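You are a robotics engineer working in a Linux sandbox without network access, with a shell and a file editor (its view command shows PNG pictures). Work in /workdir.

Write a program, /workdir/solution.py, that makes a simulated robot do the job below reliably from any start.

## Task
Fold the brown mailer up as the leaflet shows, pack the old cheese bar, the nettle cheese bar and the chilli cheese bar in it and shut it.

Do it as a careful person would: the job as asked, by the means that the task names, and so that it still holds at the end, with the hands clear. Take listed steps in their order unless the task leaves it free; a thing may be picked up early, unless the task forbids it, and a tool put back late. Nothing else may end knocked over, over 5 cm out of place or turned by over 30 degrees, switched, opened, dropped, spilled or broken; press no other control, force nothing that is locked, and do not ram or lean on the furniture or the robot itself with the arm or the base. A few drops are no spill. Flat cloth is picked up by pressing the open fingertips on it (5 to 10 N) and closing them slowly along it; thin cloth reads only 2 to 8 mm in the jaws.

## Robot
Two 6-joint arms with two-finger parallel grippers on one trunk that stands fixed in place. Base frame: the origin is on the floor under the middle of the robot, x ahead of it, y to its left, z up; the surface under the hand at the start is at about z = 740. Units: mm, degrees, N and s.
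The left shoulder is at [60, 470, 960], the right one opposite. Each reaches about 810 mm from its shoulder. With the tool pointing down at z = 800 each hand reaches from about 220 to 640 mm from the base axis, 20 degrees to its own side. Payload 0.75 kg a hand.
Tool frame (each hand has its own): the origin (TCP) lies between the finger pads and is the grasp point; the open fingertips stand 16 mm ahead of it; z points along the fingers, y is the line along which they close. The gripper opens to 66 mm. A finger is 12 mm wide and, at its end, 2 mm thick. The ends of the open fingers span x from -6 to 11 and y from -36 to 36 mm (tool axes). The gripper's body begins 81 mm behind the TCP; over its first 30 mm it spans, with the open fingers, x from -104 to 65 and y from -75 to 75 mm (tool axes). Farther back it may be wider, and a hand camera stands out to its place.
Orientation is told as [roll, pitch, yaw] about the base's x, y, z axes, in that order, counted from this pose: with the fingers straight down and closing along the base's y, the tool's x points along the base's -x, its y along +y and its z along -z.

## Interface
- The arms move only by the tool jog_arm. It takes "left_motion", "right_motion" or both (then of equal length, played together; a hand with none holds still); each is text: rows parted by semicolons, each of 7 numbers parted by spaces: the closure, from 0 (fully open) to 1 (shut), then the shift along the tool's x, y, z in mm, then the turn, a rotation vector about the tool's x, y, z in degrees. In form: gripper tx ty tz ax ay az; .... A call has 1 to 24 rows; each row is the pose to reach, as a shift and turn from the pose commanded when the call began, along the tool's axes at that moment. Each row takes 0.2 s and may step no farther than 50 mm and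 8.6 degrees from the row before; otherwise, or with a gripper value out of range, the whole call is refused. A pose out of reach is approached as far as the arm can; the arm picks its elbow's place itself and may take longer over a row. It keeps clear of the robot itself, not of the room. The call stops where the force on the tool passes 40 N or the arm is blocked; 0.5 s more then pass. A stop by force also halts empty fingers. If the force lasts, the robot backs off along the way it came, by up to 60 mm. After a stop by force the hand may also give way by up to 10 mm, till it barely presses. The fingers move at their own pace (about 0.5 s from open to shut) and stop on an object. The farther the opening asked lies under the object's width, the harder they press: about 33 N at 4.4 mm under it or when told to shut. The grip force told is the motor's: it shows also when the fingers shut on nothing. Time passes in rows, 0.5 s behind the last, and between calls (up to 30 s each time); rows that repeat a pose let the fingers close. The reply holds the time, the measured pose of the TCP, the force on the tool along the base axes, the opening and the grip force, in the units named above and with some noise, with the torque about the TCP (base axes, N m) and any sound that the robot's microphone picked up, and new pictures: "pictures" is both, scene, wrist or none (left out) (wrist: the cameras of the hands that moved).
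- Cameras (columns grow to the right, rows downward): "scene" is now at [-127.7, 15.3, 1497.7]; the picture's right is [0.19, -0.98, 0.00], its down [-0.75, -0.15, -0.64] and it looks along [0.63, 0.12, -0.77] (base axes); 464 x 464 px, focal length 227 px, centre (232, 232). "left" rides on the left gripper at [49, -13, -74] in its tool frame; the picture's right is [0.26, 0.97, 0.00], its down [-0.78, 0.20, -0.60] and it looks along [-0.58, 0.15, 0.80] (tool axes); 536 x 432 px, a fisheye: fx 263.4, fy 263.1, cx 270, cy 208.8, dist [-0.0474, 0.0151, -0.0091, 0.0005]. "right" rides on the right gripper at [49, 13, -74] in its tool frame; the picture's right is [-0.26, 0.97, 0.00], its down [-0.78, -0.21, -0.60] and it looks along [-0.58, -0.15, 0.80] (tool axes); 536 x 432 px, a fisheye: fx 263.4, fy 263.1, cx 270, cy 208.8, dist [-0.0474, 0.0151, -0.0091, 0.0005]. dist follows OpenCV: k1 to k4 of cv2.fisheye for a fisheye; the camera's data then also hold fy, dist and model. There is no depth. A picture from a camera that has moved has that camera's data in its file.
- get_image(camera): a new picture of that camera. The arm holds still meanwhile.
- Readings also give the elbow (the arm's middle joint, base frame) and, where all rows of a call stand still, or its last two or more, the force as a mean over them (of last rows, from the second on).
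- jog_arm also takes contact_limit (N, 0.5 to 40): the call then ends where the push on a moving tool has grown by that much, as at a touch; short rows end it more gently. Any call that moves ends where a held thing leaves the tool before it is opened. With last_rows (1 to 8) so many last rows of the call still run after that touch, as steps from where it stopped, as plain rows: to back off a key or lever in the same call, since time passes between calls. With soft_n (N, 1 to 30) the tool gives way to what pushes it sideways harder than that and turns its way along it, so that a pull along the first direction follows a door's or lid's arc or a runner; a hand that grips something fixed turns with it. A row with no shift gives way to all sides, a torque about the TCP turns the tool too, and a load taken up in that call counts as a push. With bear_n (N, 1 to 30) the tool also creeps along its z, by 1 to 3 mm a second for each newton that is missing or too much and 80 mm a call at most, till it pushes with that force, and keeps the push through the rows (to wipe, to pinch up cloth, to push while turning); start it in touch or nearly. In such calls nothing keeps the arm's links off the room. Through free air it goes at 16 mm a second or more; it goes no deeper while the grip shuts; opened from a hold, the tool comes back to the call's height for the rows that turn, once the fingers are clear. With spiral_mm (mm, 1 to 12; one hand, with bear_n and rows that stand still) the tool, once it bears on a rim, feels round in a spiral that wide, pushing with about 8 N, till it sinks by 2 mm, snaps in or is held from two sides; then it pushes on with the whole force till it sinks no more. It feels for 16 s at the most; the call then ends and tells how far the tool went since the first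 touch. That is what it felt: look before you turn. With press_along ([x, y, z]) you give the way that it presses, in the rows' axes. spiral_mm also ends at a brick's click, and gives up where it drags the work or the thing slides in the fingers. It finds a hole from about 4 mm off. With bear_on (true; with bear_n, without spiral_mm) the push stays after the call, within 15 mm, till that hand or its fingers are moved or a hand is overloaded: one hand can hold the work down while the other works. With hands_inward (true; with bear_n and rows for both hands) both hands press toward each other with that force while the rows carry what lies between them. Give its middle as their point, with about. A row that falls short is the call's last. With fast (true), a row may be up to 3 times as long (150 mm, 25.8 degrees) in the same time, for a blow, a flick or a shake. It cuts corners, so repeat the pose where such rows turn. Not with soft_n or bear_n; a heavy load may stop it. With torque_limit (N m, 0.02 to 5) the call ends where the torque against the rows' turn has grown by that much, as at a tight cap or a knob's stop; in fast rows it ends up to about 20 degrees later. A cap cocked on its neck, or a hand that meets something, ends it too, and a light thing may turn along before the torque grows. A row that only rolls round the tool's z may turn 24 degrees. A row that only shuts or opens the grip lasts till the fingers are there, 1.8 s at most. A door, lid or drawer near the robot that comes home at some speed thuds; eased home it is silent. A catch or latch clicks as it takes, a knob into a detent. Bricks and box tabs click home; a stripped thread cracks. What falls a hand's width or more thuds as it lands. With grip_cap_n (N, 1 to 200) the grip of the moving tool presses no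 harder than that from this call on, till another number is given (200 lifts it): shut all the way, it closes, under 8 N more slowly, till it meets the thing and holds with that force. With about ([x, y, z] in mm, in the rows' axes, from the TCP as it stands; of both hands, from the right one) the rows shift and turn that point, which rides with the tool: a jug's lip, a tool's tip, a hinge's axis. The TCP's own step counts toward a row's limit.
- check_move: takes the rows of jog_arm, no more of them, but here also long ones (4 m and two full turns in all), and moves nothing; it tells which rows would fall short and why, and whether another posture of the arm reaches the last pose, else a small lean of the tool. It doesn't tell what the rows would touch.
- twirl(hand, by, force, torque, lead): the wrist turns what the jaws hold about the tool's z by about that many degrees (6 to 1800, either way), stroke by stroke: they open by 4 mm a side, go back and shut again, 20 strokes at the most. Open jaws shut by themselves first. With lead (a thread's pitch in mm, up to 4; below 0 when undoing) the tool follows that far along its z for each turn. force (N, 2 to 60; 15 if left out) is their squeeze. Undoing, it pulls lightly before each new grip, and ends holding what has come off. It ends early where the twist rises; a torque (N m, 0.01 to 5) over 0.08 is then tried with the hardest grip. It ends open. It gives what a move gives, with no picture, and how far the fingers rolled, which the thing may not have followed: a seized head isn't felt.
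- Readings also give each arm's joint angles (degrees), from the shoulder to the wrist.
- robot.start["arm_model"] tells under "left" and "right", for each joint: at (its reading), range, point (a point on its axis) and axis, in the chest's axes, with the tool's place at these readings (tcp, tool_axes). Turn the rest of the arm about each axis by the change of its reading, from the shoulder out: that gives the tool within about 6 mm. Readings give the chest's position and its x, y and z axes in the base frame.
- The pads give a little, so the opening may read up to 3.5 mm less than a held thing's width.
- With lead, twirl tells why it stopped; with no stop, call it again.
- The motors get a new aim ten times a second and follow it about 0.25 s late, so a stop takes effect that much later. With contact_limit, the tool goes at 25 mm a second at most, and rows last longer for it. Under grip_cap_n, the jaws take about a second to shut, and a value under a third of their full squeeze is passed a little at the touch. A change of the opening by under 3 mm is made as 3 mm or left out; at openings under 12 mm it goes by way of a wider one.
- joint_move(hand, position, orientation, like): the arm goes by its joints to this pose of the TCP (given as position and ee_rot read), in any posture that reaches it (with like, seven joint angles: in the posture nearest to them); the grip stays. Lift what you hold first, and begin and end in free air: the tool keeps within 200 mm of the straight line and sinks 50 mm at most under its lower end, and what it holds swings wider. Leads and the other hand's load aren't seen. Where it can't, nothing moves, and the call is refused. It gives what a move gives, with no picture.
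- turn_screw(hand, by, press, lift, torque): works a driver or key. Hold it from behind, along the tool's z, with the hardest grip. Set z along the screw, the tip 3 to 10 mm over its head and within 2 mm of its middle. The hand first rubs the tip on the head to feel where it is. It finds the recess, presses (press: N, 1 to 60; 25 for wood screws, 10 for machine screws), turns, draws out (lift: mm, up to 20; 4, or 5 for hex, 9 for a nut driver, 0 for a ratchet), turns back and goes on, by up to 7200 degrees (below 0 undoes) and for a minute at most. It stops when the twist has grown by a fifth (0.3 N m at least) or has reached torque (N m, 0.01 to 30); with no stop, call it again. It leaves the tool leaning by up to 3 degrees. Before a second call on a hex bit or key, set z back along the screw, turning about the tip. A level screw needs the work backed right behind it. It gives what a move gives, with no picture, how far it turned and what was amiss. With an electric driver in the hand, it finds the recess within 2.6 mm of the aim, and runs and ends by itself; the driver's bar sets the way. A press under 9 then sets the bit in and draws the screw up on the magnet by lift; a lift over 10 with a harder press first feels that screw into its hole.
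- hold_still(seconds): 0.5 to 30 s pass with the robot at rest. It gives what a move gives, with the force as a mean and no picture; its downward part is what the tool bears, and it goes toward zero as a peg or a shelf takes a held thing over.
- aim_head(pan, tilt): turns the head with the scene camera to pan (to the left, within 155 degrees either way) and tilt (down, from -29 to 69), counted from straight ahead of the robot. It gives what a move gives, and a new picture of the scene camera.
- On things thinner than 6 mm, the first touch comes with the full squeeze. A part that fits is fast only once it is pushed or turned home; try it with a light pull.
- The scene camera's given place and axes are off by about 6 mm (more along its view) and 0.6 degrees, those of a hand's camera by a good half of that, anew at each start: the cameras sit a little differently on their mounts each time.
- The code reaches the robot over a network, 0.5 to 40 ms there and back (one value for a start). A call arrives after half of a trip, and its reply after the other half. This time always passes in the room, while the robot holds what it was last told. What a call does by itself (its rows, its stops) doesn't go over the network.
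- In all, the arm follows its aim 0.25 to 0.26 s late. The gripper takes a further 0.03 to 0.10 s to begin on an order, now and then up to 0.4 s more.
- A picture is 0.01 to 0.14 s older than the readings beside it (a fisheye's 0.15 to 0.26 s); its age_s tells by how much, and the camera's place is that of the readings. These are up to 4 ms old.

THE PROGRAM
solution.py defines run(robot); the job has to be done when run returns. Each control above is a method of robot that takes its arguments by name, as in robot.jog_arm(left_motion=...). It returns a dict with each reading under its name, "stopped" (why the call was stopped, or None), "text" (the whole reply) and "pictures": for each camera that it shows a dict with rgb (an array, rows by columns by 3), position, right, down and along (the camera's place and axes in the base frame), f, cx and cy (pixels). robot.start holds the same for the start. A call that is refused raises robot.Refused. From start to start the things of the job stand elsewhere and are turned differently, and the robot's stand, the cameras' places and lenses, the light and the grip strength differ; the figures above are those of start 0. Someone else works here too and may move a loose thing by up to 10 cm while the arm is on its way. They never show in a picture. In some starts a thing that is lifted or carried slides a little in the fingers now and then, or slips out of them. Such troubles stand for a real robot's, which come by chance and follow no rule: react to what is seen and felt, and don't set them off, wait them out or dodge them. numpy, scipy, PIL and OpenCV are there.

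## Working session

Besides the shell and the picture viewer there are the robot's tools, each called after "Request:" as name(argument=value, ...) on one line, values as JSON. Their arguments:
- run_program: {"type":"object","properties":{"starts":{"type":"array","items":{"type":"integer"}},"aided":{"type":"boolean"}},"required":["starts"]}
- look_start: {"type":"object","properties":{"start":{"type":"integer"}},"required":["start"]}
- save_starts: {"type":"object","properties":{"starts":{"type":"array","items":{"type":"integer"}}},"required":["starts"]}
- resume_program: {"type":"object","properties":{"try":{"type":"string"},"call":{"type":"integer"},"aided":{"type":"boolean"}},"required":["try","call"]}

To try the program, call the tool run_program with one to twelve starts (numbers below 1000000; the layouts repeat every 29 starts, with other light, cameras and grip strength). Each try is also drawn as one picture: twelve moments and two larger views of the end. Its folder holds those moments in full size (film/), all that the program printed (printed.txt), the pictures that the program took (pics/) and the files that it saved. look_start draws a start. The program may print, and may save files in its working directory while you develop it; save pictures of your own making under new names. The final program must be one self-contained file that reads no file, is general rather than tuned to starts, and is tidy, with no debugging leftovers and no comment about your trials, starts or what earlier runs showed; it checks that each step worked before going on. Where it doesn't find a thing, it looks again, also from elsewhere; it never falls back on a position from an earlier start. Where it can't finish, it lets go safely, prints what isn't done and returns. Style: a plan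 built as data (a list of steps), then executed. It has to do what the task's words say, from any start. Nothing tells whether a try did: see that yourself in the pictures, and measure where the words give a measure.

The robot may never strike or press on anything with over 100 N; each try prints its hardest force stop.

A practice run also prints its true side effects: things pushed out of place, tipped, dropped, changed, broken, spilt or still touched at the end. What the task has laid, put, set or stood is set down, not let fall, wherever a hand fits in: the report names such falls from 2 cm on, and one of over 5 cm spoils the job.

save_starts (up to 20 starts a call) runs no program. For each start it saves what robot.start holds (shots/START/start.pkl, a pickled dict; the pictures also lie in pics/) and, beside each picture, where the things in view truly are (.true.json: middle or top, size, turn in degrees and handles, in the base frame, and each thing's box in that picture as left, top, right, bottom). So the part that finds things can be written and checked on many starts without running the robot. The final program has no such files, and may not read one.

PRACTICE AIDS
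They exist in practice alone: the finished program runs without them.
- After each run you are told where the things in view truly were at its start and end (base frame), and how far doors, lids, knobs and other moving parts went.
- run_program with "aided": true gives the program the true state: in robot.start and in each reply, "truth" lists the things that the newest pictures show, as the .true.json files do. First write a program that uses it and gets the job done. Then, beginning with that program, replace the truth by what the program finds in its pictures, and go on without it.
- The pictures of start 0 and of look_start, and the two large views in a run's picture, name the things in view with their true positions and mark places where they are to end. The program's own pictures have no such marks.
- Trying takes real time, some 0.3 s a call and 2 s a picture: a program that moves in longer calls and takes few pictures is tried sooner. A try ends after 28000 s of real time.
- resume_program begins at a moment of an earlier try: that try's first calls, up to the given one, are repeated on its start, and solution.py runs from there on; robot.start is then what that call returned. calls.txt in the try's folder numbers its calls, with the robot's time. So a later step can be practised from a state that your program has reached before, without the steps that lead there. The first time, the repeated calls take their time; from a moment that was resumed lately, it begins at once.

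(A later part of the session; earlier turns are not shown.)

Request:
run_program(starts=[0], aided=true)

```text
start 0: the program ran to its end; ended at 6 s after 20 calls; force stops 0; side effects: none; picture: runs/004_start0/film.png
truly, at the start (base frame, mm): brown mailer middle [294.0, 18.0, 741.0], turned -78.0 degrees; old cheese bar middle [312.0, 483.0, 749.0], turned 85.0 degrees; brown mailer inside top [298.0, 19.0, 743.0], turned -78.0 degrees; nettle cheese bar middle [341.0, 338.0, 749.0], turned -34.0 degrees; chilli cheese bar middle [487.0, -175.0, 749.0], turned -15.0 degrees; brown mailer front wall middle [208.0, 0.0, 741.0], turned to 0.0 degrees (shut 90.0, open 0.0); brown mailer back wall middle [381.0, 36.0, 741.0], turned to -0.0 degrees (shut 90.0, open 0.0); brown mailer left inner wall middle [254.0, 212.0, 741.0], turned to 0.0 degrees (shut 90.0, open 0.0); brown mailer left back ear middle [354.0, 159.0, 741.0], turned to 0.0 degrees (shut 90.0, open 0.0); brown mailer right outer wall middle [321.0, -112.0, 741.0], turned to -0.0 degrees (shut 90.0, open 0.0); brown mailer left wall top middle [260.0, 180.0, 741.0], turned to 0.0 degrees (shut 90.0, open 0.0); brown mailer right front ear middle [235.0, -123.0, 741.0], turned to -0.0 degrees (shut 90.0, open 0.0); brown mailer left outer wall middle [267.0, 148.0, 741.0], turned to -0.0 degrees (shut 90.0, open 0.0); brown mailer right back ear middle [405.0, -88.0, 741.0], turned to 0.0 degrees (shut 90.0, open 0.0); brown mailer right wall top middle [328.0, -145.0, 741.0], turned to 0.0 degrees (shut 90.0, open 0.0); brown mailer left lid wing middle [444.0, 165.0, 741.0], turned to 0.0 degrees (shut 90.0, open 0.0)
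truly, at the end (base frame, mm): brown mailer middle [294.0, 18.0, 741.0], turned -78.0 degrees; old cheese bar middle [312.0, 483.0, 749.0], turned 85.0 degrees; brown mailer inside top [298.0, 19.0, 743.0], turned -78.0 degrees; nettle cheese bar middle [341.0, 338.0, 749.0], turned -34.0 degrees; chilli cheese bar middle [487.0, -175.0, 749.0], turned -15.0 degrees; brown mailer left inner wall middle [254.0, 212.0, 741.0], turned to 0.0 degrees (shut 90.0, open 0.0); brown mailer left wall top middle [260.0, 180.0, 741.0], turned to 0.0 degrees (shut 90.0, open 0.0); brown mailer left back ear middle [354.0, 159.0, 741.0], turned to 0.0 degrees (shut 90.0, open 0.0); brown mailer left outer wall middle [267.0, 148.0, 741.0], turned to -0.0 degrees (shut 90.0, open 0.0); brown mailer left lid wing middle [444.0, 165.0, 741.0], turned to 0.0 degrees (shut 90.0, open 0.0); brown mailer left front ear middle [183.0, 123.0, 741.0], turned to -0.0 degrees (shut 90.0, open 0.0); brown mailer right inner wall middle [335.0, -176.0, 741.0], turned to 0.0 degrees (shut 90.0, open 0.0); brown mailer right wall top middle [328.0, -145.0, 741.0], turned to 0.0 degrees (shut 90.0, open 0.0); brown mailer back wall middle [381.0, 36.0, 741.0], turned to -0.0 degrees (shut 90.0, open 0.0); brown mailer right outer wall middle [321.0, -112.0, 741.0], turned to -0.0 degrees (shut 90.0, open 0.0); brown mailer right front ear middle [235.0, -123.0, 741.0], turned to -0.0 degrees (shut 90.0, open 0.0)
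truly, parts that move: brown mailer front wall turns from 90 (shut) to 0 (open) degrees: 0 at the start, 0 to 0 on the way, 0 at the end; brown mailer back wall turns from 90 (shut) to 0 (open) degrees: -0 at the start, -0 to -0 on the way, -0 at the end; brown mailer left inner wall turns from 90 (shut) to 0 (open) degrees: 0 at the start, 0 to 0 on the way, 0 at the end; brown mailer left back ear turns from 90 (shut) to 0 (open) degrees: 0 at the start, 0 to 0 on the way, 0 at the end; brown mailer right outer wall turns from 90 (shut) to 0 (open) degrees: -0 at the start, -0 to -0 on the way, -0 at the end; brown mailer left wall top turns from 90 (shut) to 0 (open) degrees: 0 at the start, 0 to 0 on the way, 0 at the end; brown mailer right front ear turns from 90 (shut) to 0 (open) degrees: -0 at the start, -0 to -0 on the way, -0 at the end; brown mailer left outer wall turns from 90 (shut) to 0 (open) degrees: -0 at the start, -0 to -0 on the way, -0 at the end
['Refused', 'start']
dict_keys(['stopped', 'text', 'time_s', 'left_position', 'left_ee_rot', 'left_wrist_force', 'left_torque', 'left_opening', 'left_finger_force', 'left_joint angles', 'left_elbow', 'right_position', 'right_ee_rot', 'right_wrist_force', 'right_torque', 'right_opening', 'right_finger_force', 'right_joint angles', 'right_elbow', 'chest position', 'chest axes', 'head pan, tilt', 'truth', 'pictures', 'arm_model'])
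left [333, 400, 1064] [0, 0, 0] -> [333.6, 399.1, 1058.5] [0.4, 1.3, -0.1] [14.6, -13.6, 0.0, 105.0, 0.0, 90.0, 14.4] 1.2 None
time_s: 1.2
left_position: [333.6, 399.1, 1058.5]
left_ee_rot: [0.4, 1.3, -0.1]
left_wrist_force: [5.8, -1.6, 3.2]
left_torque: [0.0, 0.23, 0.05]
left_opening: 66.0
left_finger_force: 0.1
left_joint angles: [14.6, -13.6, 0.0, 105.0, 0.0, 90.0, 14.4]
left_elbow: [47.9, 473.0, 1266.0]
right_position: [289.1, -6.3, 1058.6]
right_ee_rot: [-1.0, 0.4, 0.2]
right_wrist_force: [2.9, 6.6, 3.1]
right_torque: [-0.1, 0.13, 0.06]
right_opening: 66.0
right_finger_force: 0.0
right_joint angles: [63.7, 41.3, 0.0, 26.9, 0.0, 113.0, 63.4]
right_elbow: [167.0, -251.9, 1145.9]
chest position: [0.1, -0.0, 960.1]
chest axes: [[1.0, 0.0, 0.0], [0.0, 1.0, 0.0], [0.0, 0.0, 1.0]]
head pan, tilt: [11.0, 50.0]
dict_keys(['stopped', 'text', 'time_s', 'left_position', 'left_ee_rot', 'left_wrist_force', 'left_torque', 'left_opening', 'left_finger_force', 'left_joint angles', 'left_elbow', 'right_position', 'right_ee_rot', 'right_wrist_force', 'right_torque', 'right_opening', 'right_finger_force', 'right_joint angles', 'right_elbow', 'chest position', 'chest axes', 'head pan, tilt', 'truth', 'pictures'])
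refused it found no way there; nothing moved
taken
refused it found no way there; nothing moved
refused it found no way there; nothing moved
refused it found no way there; nothing moved
refused it found no way there; nothing moved
refused it found no way there; nothing moved
right [300, -20, 900] [0, 25, 0] -> [301.6, -21.6, 897.1] [-0.8, 24.8, -0.4] [54.2, 46.7, 0.0, 51.8, 19.7, 96.9, 54.0] 2.5 None
left [330, 300, 960] [-50, 0, 0] -> [328.6, 299.9, 958.8] [-49.7, 0.5, -0.5] [3.8, -5.8, 0.0, 131.8, 56.6, 65.8, -26.9] 4.3 None
right [300, -300, 1050] [0, 0, 0] -> [300.4, -298.9, 1044.3] [-0.5, 1.2, -0.2] [35.2, -11.1, 0.0, 105.3, 0.3, 87.2, 35.4] 6.2 None
```

```bash
cd /workdir; ls -R runs/004_start0; cat runs/004_start0/calls.txt
```

```text
runs/004_start0:
calls.txt
film
film.png
pics
printed.txt
solution.py

runs/004_start0/film:
00_0s.png
01_0s.png
02_4s.png
03_4s.png
04_4s.png
05_4s.png
06_6s.png
07_6s.png
08_6s.png
09_6s.png
10_6s.png
11_6s.png

runs/004_start0/pics:
000_left.json
000_left.png
000_right.json
000_right.png
000_scene.json
000_scene.png
003_right.json
003_right.png
005_right.json
005_right.png
007_right.json
007_right.png
009_right.json
009_right.png
011_right.json
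011_right.png
013_right.json
013_right.png
015_right.json
015_right.png
017_left.json
017_left.png
018_scene.json
018_scene.png
020_scene.json
020_scene.png
1 1.2 s joint_move
2 1.2 s get_image
3 1.2 s get_image
4 1.2 s get_image
5 1.3 s get_image
6 1.3 s get_image
7 1.3 s get_image
8 2.5 s joint_move
9 2.5 s get_image
10 4.3 s joint_move
11 4.3 s get_image
12 4.3 s get_image
13 6.2 s joint_move
14 6.2 s get_image
```

View /workdir/runs/004_start0/film.png

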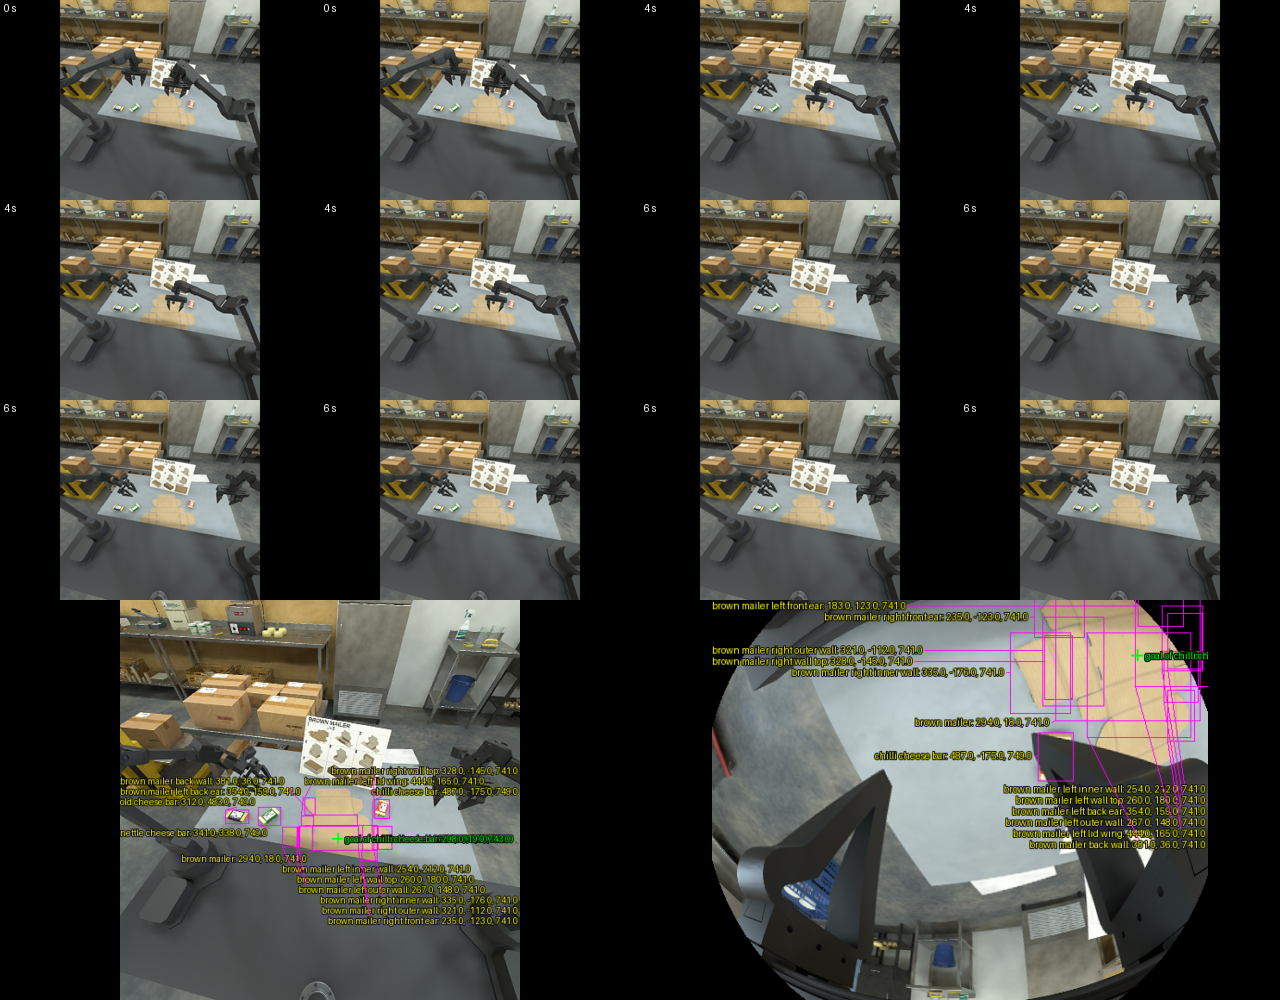

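```bash
cd /workdir; cat > mont.py <<'EOF'
import sys,cv2,numpy as np
# usage: mont.py out cols scale files...
out=sys.argv[1]; cols=int(sys.argv[2]); sc=float(sys.argv[3]); ims=[]
for f in sys.argv[4:]:
    im=cv2.imread(f)
    if im.shape[1]==536: im=im[::-1,::-1]
    c=np.zeros((464,536,3),np.uint8); c[:min(464,im.shape[0]),:min(536,im.shape[1])]=im[:464,:536]
    c=cv2.resize(c,None,fx=sc,fy=sc,interpolation=cv2.INTER_CUBIC if sc>1 else cv2.INTER_AREA)
    cv2.putText(c,f.split('/')[-1][:-4],(5,20),0,0.6,(0,255,255),2); ims.append(c)
while len(ims)%cols: ims.append(ims[0]*0)
cv2.imwrite(out,np.vstack([np.hstack(ims[i:i+cols]) for i in range(0,len(ims),cols)]))
EOF
python3 mont.py tmp/a.png 2 1.7 runs/004_start0/pics/{015_right,017_left,018_scene,020_scene}.png
```

```text
(no output)
```

View /workdir/tmp/a.png

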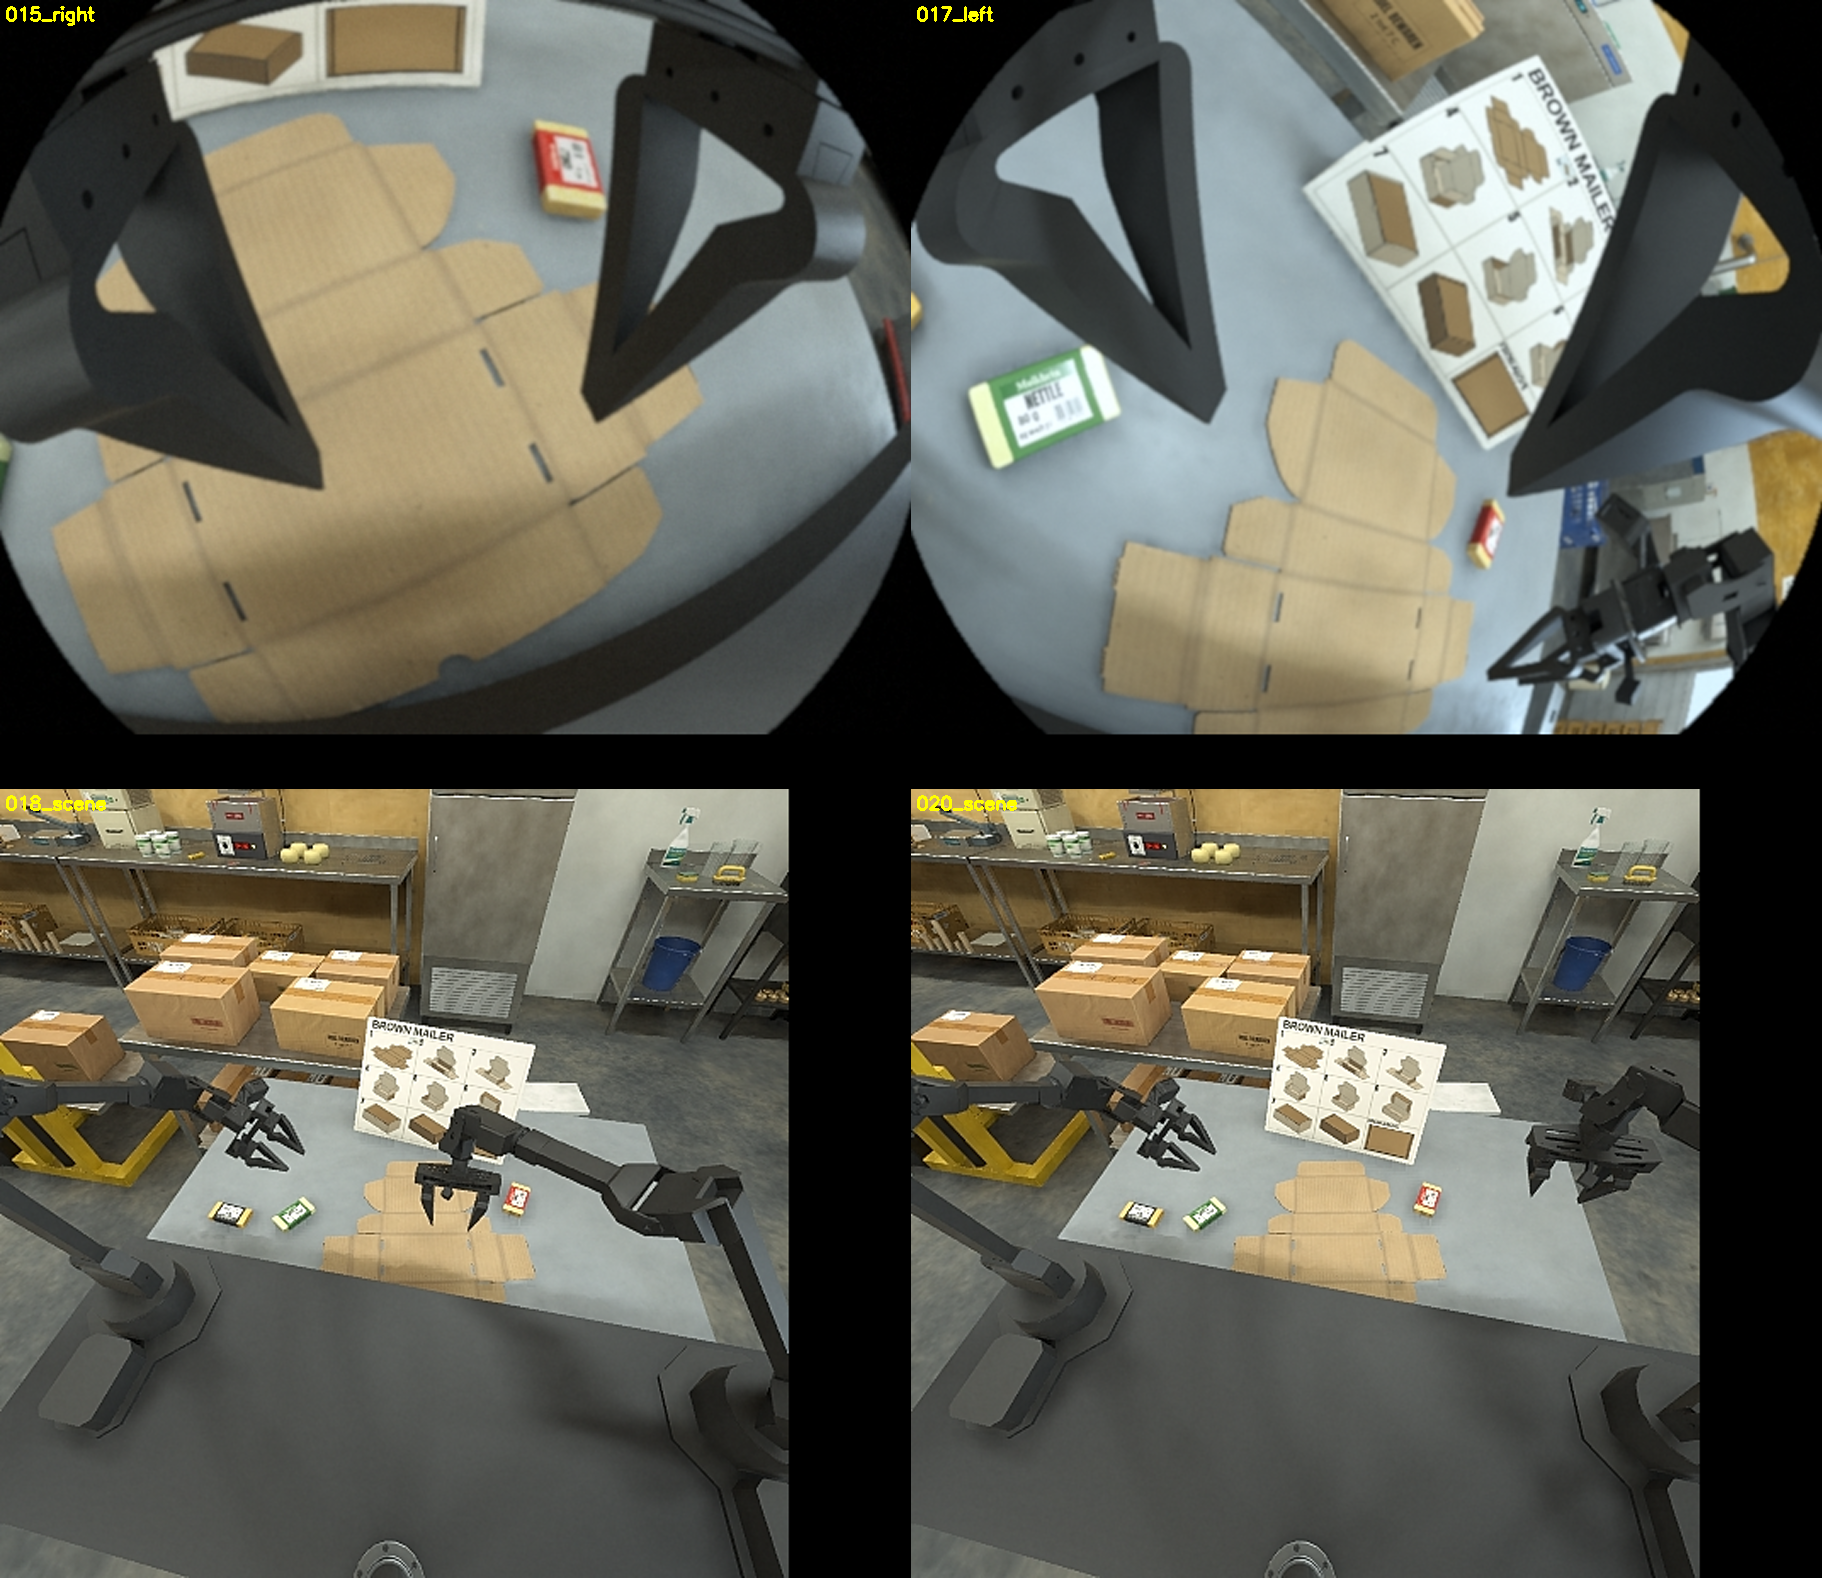

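```bash
cd /workdir; cat > kin.py <<'EOF'
import numpy as np, cv2
from scipy.spatial.transform import Rotation as Rot
R0=np.diag([-1.,1,-1])
def rpy2R(r): return Rot.from_euler('xyz',r,degrees=True).as_matrix()@R0
def R2rpy(R): return Rot.from_matrix(R@R0).as_euler('xyz',degrees=True)
def rv(v): return Rot.from_rotvec(np.radians(v)).as_matrix()
def unit(v): v=np.asarray(v,float); return v/np.linalg.norm(v)
SH={'left':np.array([60.,470,960]),'right':np.array([60.,-470,960])}
L1,OFF,L2,L3=305.94,11.31,300.,199.7
def fk(h,q):
    s=-1 if h=='left' else 1
    A=rv([0,0,s*q[0]])
    el=SH[h]+A@rv([0,q[1]+OFF,0])@[0,0,L1]
    B=A@rv([0,q[1]+q[3],0])
    w=el+B@[0,0,L2]
    C=B@rv([0,0,s*q[4]])@rv([0,q[5],0])@rv([0,0,s*q[6]])
    return w+C@[0,0,L3],C,el,w
def ik(h,p,R):
    s=-1 if h=='left' else 1
    w=np.asarray(p)-L3*R[:,2]; d=w-SH[h]; r=np.hypot(d[0],d[1]); D=np.linalg.norm(d)
    if D>L1+L2-0.5: return None
    q0=np.degrees(np.arctan2(d[1],d[0]))
    el=np.degrees(np.arccos((D*D-L1*L1-L2*L2)/(2*L1*L2)))
    a=np.degrees(np.arctan2(r,d[2])-np.arccos((L1*L1+D*D-L2*L2)/(2*L1*D)))
    q1=a-OFF; q3=el+OFF
    B=rv([0,0,q0])@rv([0,q1+q3,0])
    e=Rot.from_matrix(B.T@R).as_euler('ZYZ',degrees=True)
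    return np.array([s*q0,q1,0,q3,s*e[0],e[1],s*e[2]])
def lookR(z,x):
    z=unit(z); x=unit(np.asarray(x,float)-z*np.dot(x,z)); return np.column_stack([x,np.cross(z,x),z])
EOF
python3 -c "
from kin import *
np.set_printoptions(precision=1,suppress=True)
for h,q,p,o in [('left',[38.5, -1.4, 0.0, 91.0, 0.1, 91.2, 38.4],[333.1, 252.2, 1064.1],[0.4, 0.6, -0.1]),('right',[54.2, 46.7, 0.0, 51.8, 19.7, 96.9, 54.0],[301.6, -21.6, 897.1],[-0.8, 24.8, -0.4]),('left',[3.8, -5.8, 0.0, 131.8, 56.6, 65.8, -26.9],[328.6, 299.9, 958.8],[-49.7, 0.5, -0.5])]:
    P,C,el,w=fk(h,q); print(P,R2rpy(C),el,p,o,ik(h,p,rpy2R(o)))
"
python3 -c "
import pickle,numpy as np
s=pickle.load(open('/workdir/shots/0/start.pkl','rb'))['pictures']['scene']
def bp(u,v,z):
    d=s['along']+s['right']*(u-232)/s['f']+s['down']*(v-232)/s['f']; return s['position']+d*(z-s['position'][2])/d[2]
for u,v in [(1266,1130),(1415,1164),(1060,1238),(1558,1125)]: print(bp((u-911)/1.7,(v-789)/1.7,740))
for u,v in [(1060,1240),(1700,1350),(1400,1298)]: print(bp((u-911)/1.7,(v-789)/1.7,833))
"
```

```text
[ 333.6  251.9 1063.8] [ 0.4  0.7 -0.1] [ 101.2  437.2 1261.4] [333.1, 252.2, 1064.1] [0.4, 0.6, -0.1] [38.5 -1.6  0.  91.1  0.1 91.2 38.4]
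[301.1 -21.4 896.7] [-0.8 24.9 -0.3] [ 211.8 -259.5 1122.1] [301.6, -21.6, 897.1] [-0.8, 24.8, -0.4] [54.2 46.6  0.  51.9 19.6 96.8 54.1]
[328.7 299.8 959. ] [-49.7   0.6  -0.6] [  89.3  468.1 1264.5] [328.6, 299.9, 958.8] [-49.7, 0.5, -0.5] [  3.8  -5.8   0.  131.9  56.7  65.7 -27. ]
[674.06610274 287.10956168 740.        ]
[ 619.70482123 -138.27192041  740.        ]
[230.1288857  656.97175129 740.        ]
[ 858.19009532 -548.37405022  740.        ]
[181.98636881 575.44952908 833.        ]
[ 192.24008766 -585.58620875  833.        ]
[188.75401225 -96.6477688  833.        ]
```

```bash
cd /workdir; cat > build.sh <<'EOF'
#!/bin/bash
cat "$@" > solution.py
EOF
chmod +x build.sh; cat > e1.py <<'EOF'
CAM={'left':(np.array([49.,-13,-74]),np.array([-0.58,0.15,0.80])),'right':(np.array([49.,13,-74]),np.array([-0.58,-0.15,0.80]))}
def run(robot):
    def jm(h,p,R):
        q=ik(h,p,R)
        try:
            r=robot.joint_move(hand=h,position=[float(x) for x in p],orientation=[float(x) for x in R2rpy(R)])
            print(h,p,'->',r[h+'_position'],r[h+'_ee_rot'],r[h+'_joint angles'],r['time_s'],r['stopped'])
            return r
        except robot.Refused as e: print('refused',e,q)
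    jm('right',[300,-300,1050],R0)
    for p,o in [([540,200,980],[0,-45,-10]),([600,220,1000],[0,-45,-10]),([590,100,1000],[0,-45,-10]),([590,10,990],[0,-45,-30]),([590,220,900],[0,-45,-10]),([580,100,900],[0,-45,-10]),([570,0,900],[0,-45,-30]),([560,200,830],[0,-45,-10]),([560,60,830],[0,-45,-20])]:
        if jm('left',p,rpy2R(o)): robot.get_image(camera='left')
    jm('left',[330,300,1000],R0)
    jm('right',[350,-50,900],R0)
    jm('left',[330,130,920],rpy2R([0,-50,-90]))
    robot.get_image(camera='left')
    jm('right',[350,-50,900],rpy2R([0,0,90]))
    robot.get_image(camera='left')
    robot.jog_arm(right_motion='1 0 0 0 0 0 0;1 0 0 0 0 0 0')
    robot.get_image(camera='left')
    robot.get_image(camera='right')
    jm('right',[350,-50,900],rpy2R([0,0,0]))
    robot.get_image(camera='left')
    jm('left',[330,200,800],rpy2R([0,-45,-150]))
    robot.get_image(camera='left')
EOF
./build.sh kin.py e1.py
```

```text
(no output)
```

Request:
run_program(starts=[0])

```text
start 0: the program ran to its end; ended at 27 s after 32 calls; force stops 0; side effects: none; picture: runs/005_start0/film.png
truly, at the start (base frame, mm): brown mailer middle [294.0, 18.0, 741.0], turned -78.0 degrees; old cheese bar middle [312.0, 483.0, 749.0], turned 85.0 degrees; brown mailer inside top [298.0, 19.0, 743.0], turned -78.0 degrees; nettle cheese bar middle [341.0, 338.0, 749.0], turned -34.0 degrees; chilli cheese bar middle [487.0, -175.0, 749.0], turned -15.0 degrees; brown mailer front wall middle [208.0, 0.0, 741.0], turned to 0.0 degrees (shut 90.0, open 0.0); brown mailer back wall middle [381.0, 36.0, 741.0], turned to -0.0 degrees (shut 90.0, open 0.0); brown mailer left inner wall middle [254.0, 212.0, 741.0], turned to 0.0 degrees (shut 90.0, open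 0.0); brown mailer left back ear middle [354.0, 159.0, 741.0], turned to 0.0 degrees (shut 90.0, open 0.0); brown mailer right outer wall middle [321.0, -112.0, 741.0], turned to -0.0 degrees (shut 90.0, open 0.0); brown mailer left wall top middle [260.0, 180.0, 741.0], turned to 0.0 degrees (shut 90.0, open 0.0); brown mailer right front ear middle [235.0, -123.0, 741.0], turned to -0.0 degrees (shut 90.0, open 0.0); brown mailer left outer wall middle [267.0, 148.0, 741.0], turned to -0.0 degrees (shut 90.0, open 0.0); brown mailer right back ear middle [405.0, -88.0, 741.0], turned to 0.0 degrees (shut 90.0, open 0.0); brown mailer right wall top middle [328.0, -145.0, 741.0], turned to 0.0 degrees (shut 90.0, open 0.0); brown mailer left lid wing middle [444.0, 165.0, 741.0], turned to 0.0 degrees (shut 90.0, open 0.0)
truly, at the end (base frame, mm): brown mailer middle [294.0, 18.0, 741.0], turned -78.0 degrees; old cheese bar middle [312.0, 483.0, 749.0], turned 85.0 degrees; brown mailer inside top [298.0, 19.0, 743.0], turned -78.0 degrees; nettle cheese bar middle [341.0, 338.0, 749.0], turned -34.0 degrees; chilli cheese bar middle [487.0, -175.0, 749.0], turned -15.0 degrees; brown mailer left back ear middle [354.0, 159.0, 741.0], turned to 0.0 degrees (shut 90.0, open 0.0); brown mailer left wall top middle [260.0, 180.0, 741.0], turned to 0.0 degrees (shut 90.0, open 0.0); brown mailer left inner wall middle [254.0, 212.0, 741.0], turned to 0.0 degrees (shut 90.0, open 0.0); brown mailer left outer wall middle [267.0, 148.0, 741.0], turned to -0.0 degrees (shut 90.0, open 0.0); brown mailer left lid wing middle [444.0, 165.0, 741.0], turned to 0.0 degrees (shut 90.0, open 0.0); brown mailer right outer wall middle [321.0, -112.0, 741.0], turned to -0.0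 degrees (shut 90.0, open 0.0); brown mailer right back ear middle [405.0, -88.0, 741.0], turned to 0.0 degrees (shut 90.0, open 0.0); brown mailer back wall middle [381.0, 36.0, 741.0], turned to -0.0 degrees (shut 90.0, open 0.0); brown mailer left front ear middle [183.0, 123.0, 741.0], turned to -0.0 degrees (shut 90.0, open 0.0); brown mailer right wall top middle [328.0, -145.0, 741.0], turned to 0.0 degrees (shut 90.0, open 0.0); brown mailer right inner wall middle [335.0, -176.0, 741.0], turned to 0.0 degrees (shut 90.0, open 0.0)
truly, parts that move: brown mailer front wall turns from 90 (shut) to 0 (open) degrees: 0 at the start, 0 to 0 on the way, 0 at the end; brown mailer back wall turns from 90 (shut) to 0 (open) degrees: -0 at the start, -0 to -0 on the way, -0 at the end; brown mailer left inner wall turns from 90 (shut) to 0 (open) degrees: 0 at the start, 0 to 0 on the way, 0 at the end; brown mailer left back ear turns from 90 (shut) to 0 (open) degrees: 0 at the start, 0 to 0 on the way, 0 at the end; brown mailer right outer wall turns from 90 (shut) to 0 (open) degrees: -0 at the start, -0 to -0 on the way, -0 at the end; brown mailer left wall top turns from 90 (shut) to 0 (open) degrees: 0 at the start, 0 to 0 on the way, 0 at the end; brown mailer right front ear turns from 90 (shut) to 0 (open) degrees: -0 at the start, -0 to -0 on the way, -0 at the end; brown mailer left outer wall turns from 90 (shut) to 0 (open) degrees: -0 at the start, -0 to -0 on the way, -0 at the end
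right [300, -300, 1050] -> [301.0, -298.9, 1044.2] [-0.9, 1.1, -0.1] [35.4, -11.0, 0.0, 105.2, 0.0, 87.3, 35.4] 2.3 None
left [540, 200, 980] -> [537.8, 199.8, 975.9] [0.1, -44.2, -10.0] [35.9, 16.5, 0.0, 95.4, -35.2, 32.0, 50.0] 4.2 None
left [600, 220, 1000] -> [597.3, 222.9, 989.7] [0.3, -43.8, -9.9] [29.2, 22.6, 0.0, 82.9, -24.1, 34.8, 34.3] 5.1 None
left [590, 100, 1000] -> [586.4, 99.1, 988.4] [0.7, -43.7, -11.1] [41.6, 36.0, 0.0, 60.7, -29.0, 48.0, 43.5] 6.3 None
left [590, 10, 990] -> [588.2, 10.5, 978.1] [0.6, -43.6, -30.5] [43.8, 49.2, 0.0, 38.5, -12.7, 50.3, 17.9] 7.4 None
left [590, 220, 900] -> [587.0, 221.3, 878.2] [1.0, -43.0, -10.5] [30.1, 30.3, 0.0, 93.0, -43.1, 21.0, 55.7] 9.2 None
left [580, 100, 900] -> [574.6, 100.2, 889.4] [1.1, -43.9, -11.4] [42.5, 39.7, 0.0, 73.7, -41.0, 34.8, 59.2] 10.3 None
left [570, 0, 900] -> [565.8, 2.8, 887.3] [0.8, -43.5, -30.6] [46.0, 49.2, 0.0, 56.0, -20.3, 34.2, 28.3] 11.4 None
left [560, 200, 830] -> [555.5, 202.7, 809.5] [1.2, -43.0, -10.9] [34.3, 36.0, 0.0, 98.9, -74.1, 17.6, 91.0] 13.2 None
left [560, 60, 830] -> [554.9, 62.3, 819.8] [0.6, -43.9, -20.8] [44.7, 46.5, 0.0, 75.5, -46.2, 23.7, 61.4] 14.5 None
left [330, 300, 1000] -> [331.0, 298.3, 993.6] [0.7, 0.7, -0.3] [32.5, -5.1, 0.0, 108.8, -0.2, 77.3, 32.2] 16.3 None
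right [350, -50, 900] -> [346.8, -54.6, 892.4] [-1.2, 0.9, 0.3] [55.3, 35.0, 0.0, 70.4, 0.1, 76.2, 55.0] 17.9 None
left [330, 130, 920] -> [330.0, 131.5, 918.4] [-0.6, -49.6, -89.4] [34.6, 8.7, 0.0, 123.0, 72.6, 41.1, -110.3] 20.4 None
right [350, -50, 900] -> [348.8, -52.7, 892.6] [0.5, 0.8, 89.7] [55.3, 35.2, 0.0, 70.0, 0.0, 75.8, -34.4] 22.3 None
right [350, -50, 900] -> [348.2, -51.5, 892.2] [-0.7, 0.7, 0.5] [55.4, 35.3, 0.0, 69.9, 0.2, 75.8, 54.8] 25.5 None
left [330, 200, 800] -> [326.4, 201.2, 796.1] [-1.2, -45.3, -148.8] [27.0, 38.7, 0.0, 98.5, 37.7, 75.6, -143.0] 26.9 None
```

```bash
cd /workdir; ls runs/005_start0/pics/*.png; python3 mont.py tmp/a.png 3 1.2 $(ls runs/005_start0/pics/*_left.png | sed -n 2,10p);  python3 mont.py tmp/b.png 3 1.2 $(ls runs/005_start0/pics/*.png | sed -n 13,20p)
```

```text
runs/005_start0/pics/000_left.png
runs/005_start0/pics/000_right.png
runs/005_start0/pics/000_scene.png
runs/005_start0/pics/003_left.png
runs/005_start0/pics/006_left.png
runs/005_start0/pics/008_left.png
runs/005_start0/pics/010_left.png
runs/005_start0/pics/012_left.png
runs/005_start0/pics/015_left.png
runs/005_start0/pics/017_left.png
runs/005_start0/pics/019_left.png
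runs/005_start0/pics/021_left.png
runs/005_start0/pics/026_left.png
runs/005_start0/pics/029_left.png
runs/005_start0/pics/031_left.png
runs/005_start0/pics/032_right.png
runs/005_start0/pics/034_left.png
runs/005_start0/pics/036_left.png
```

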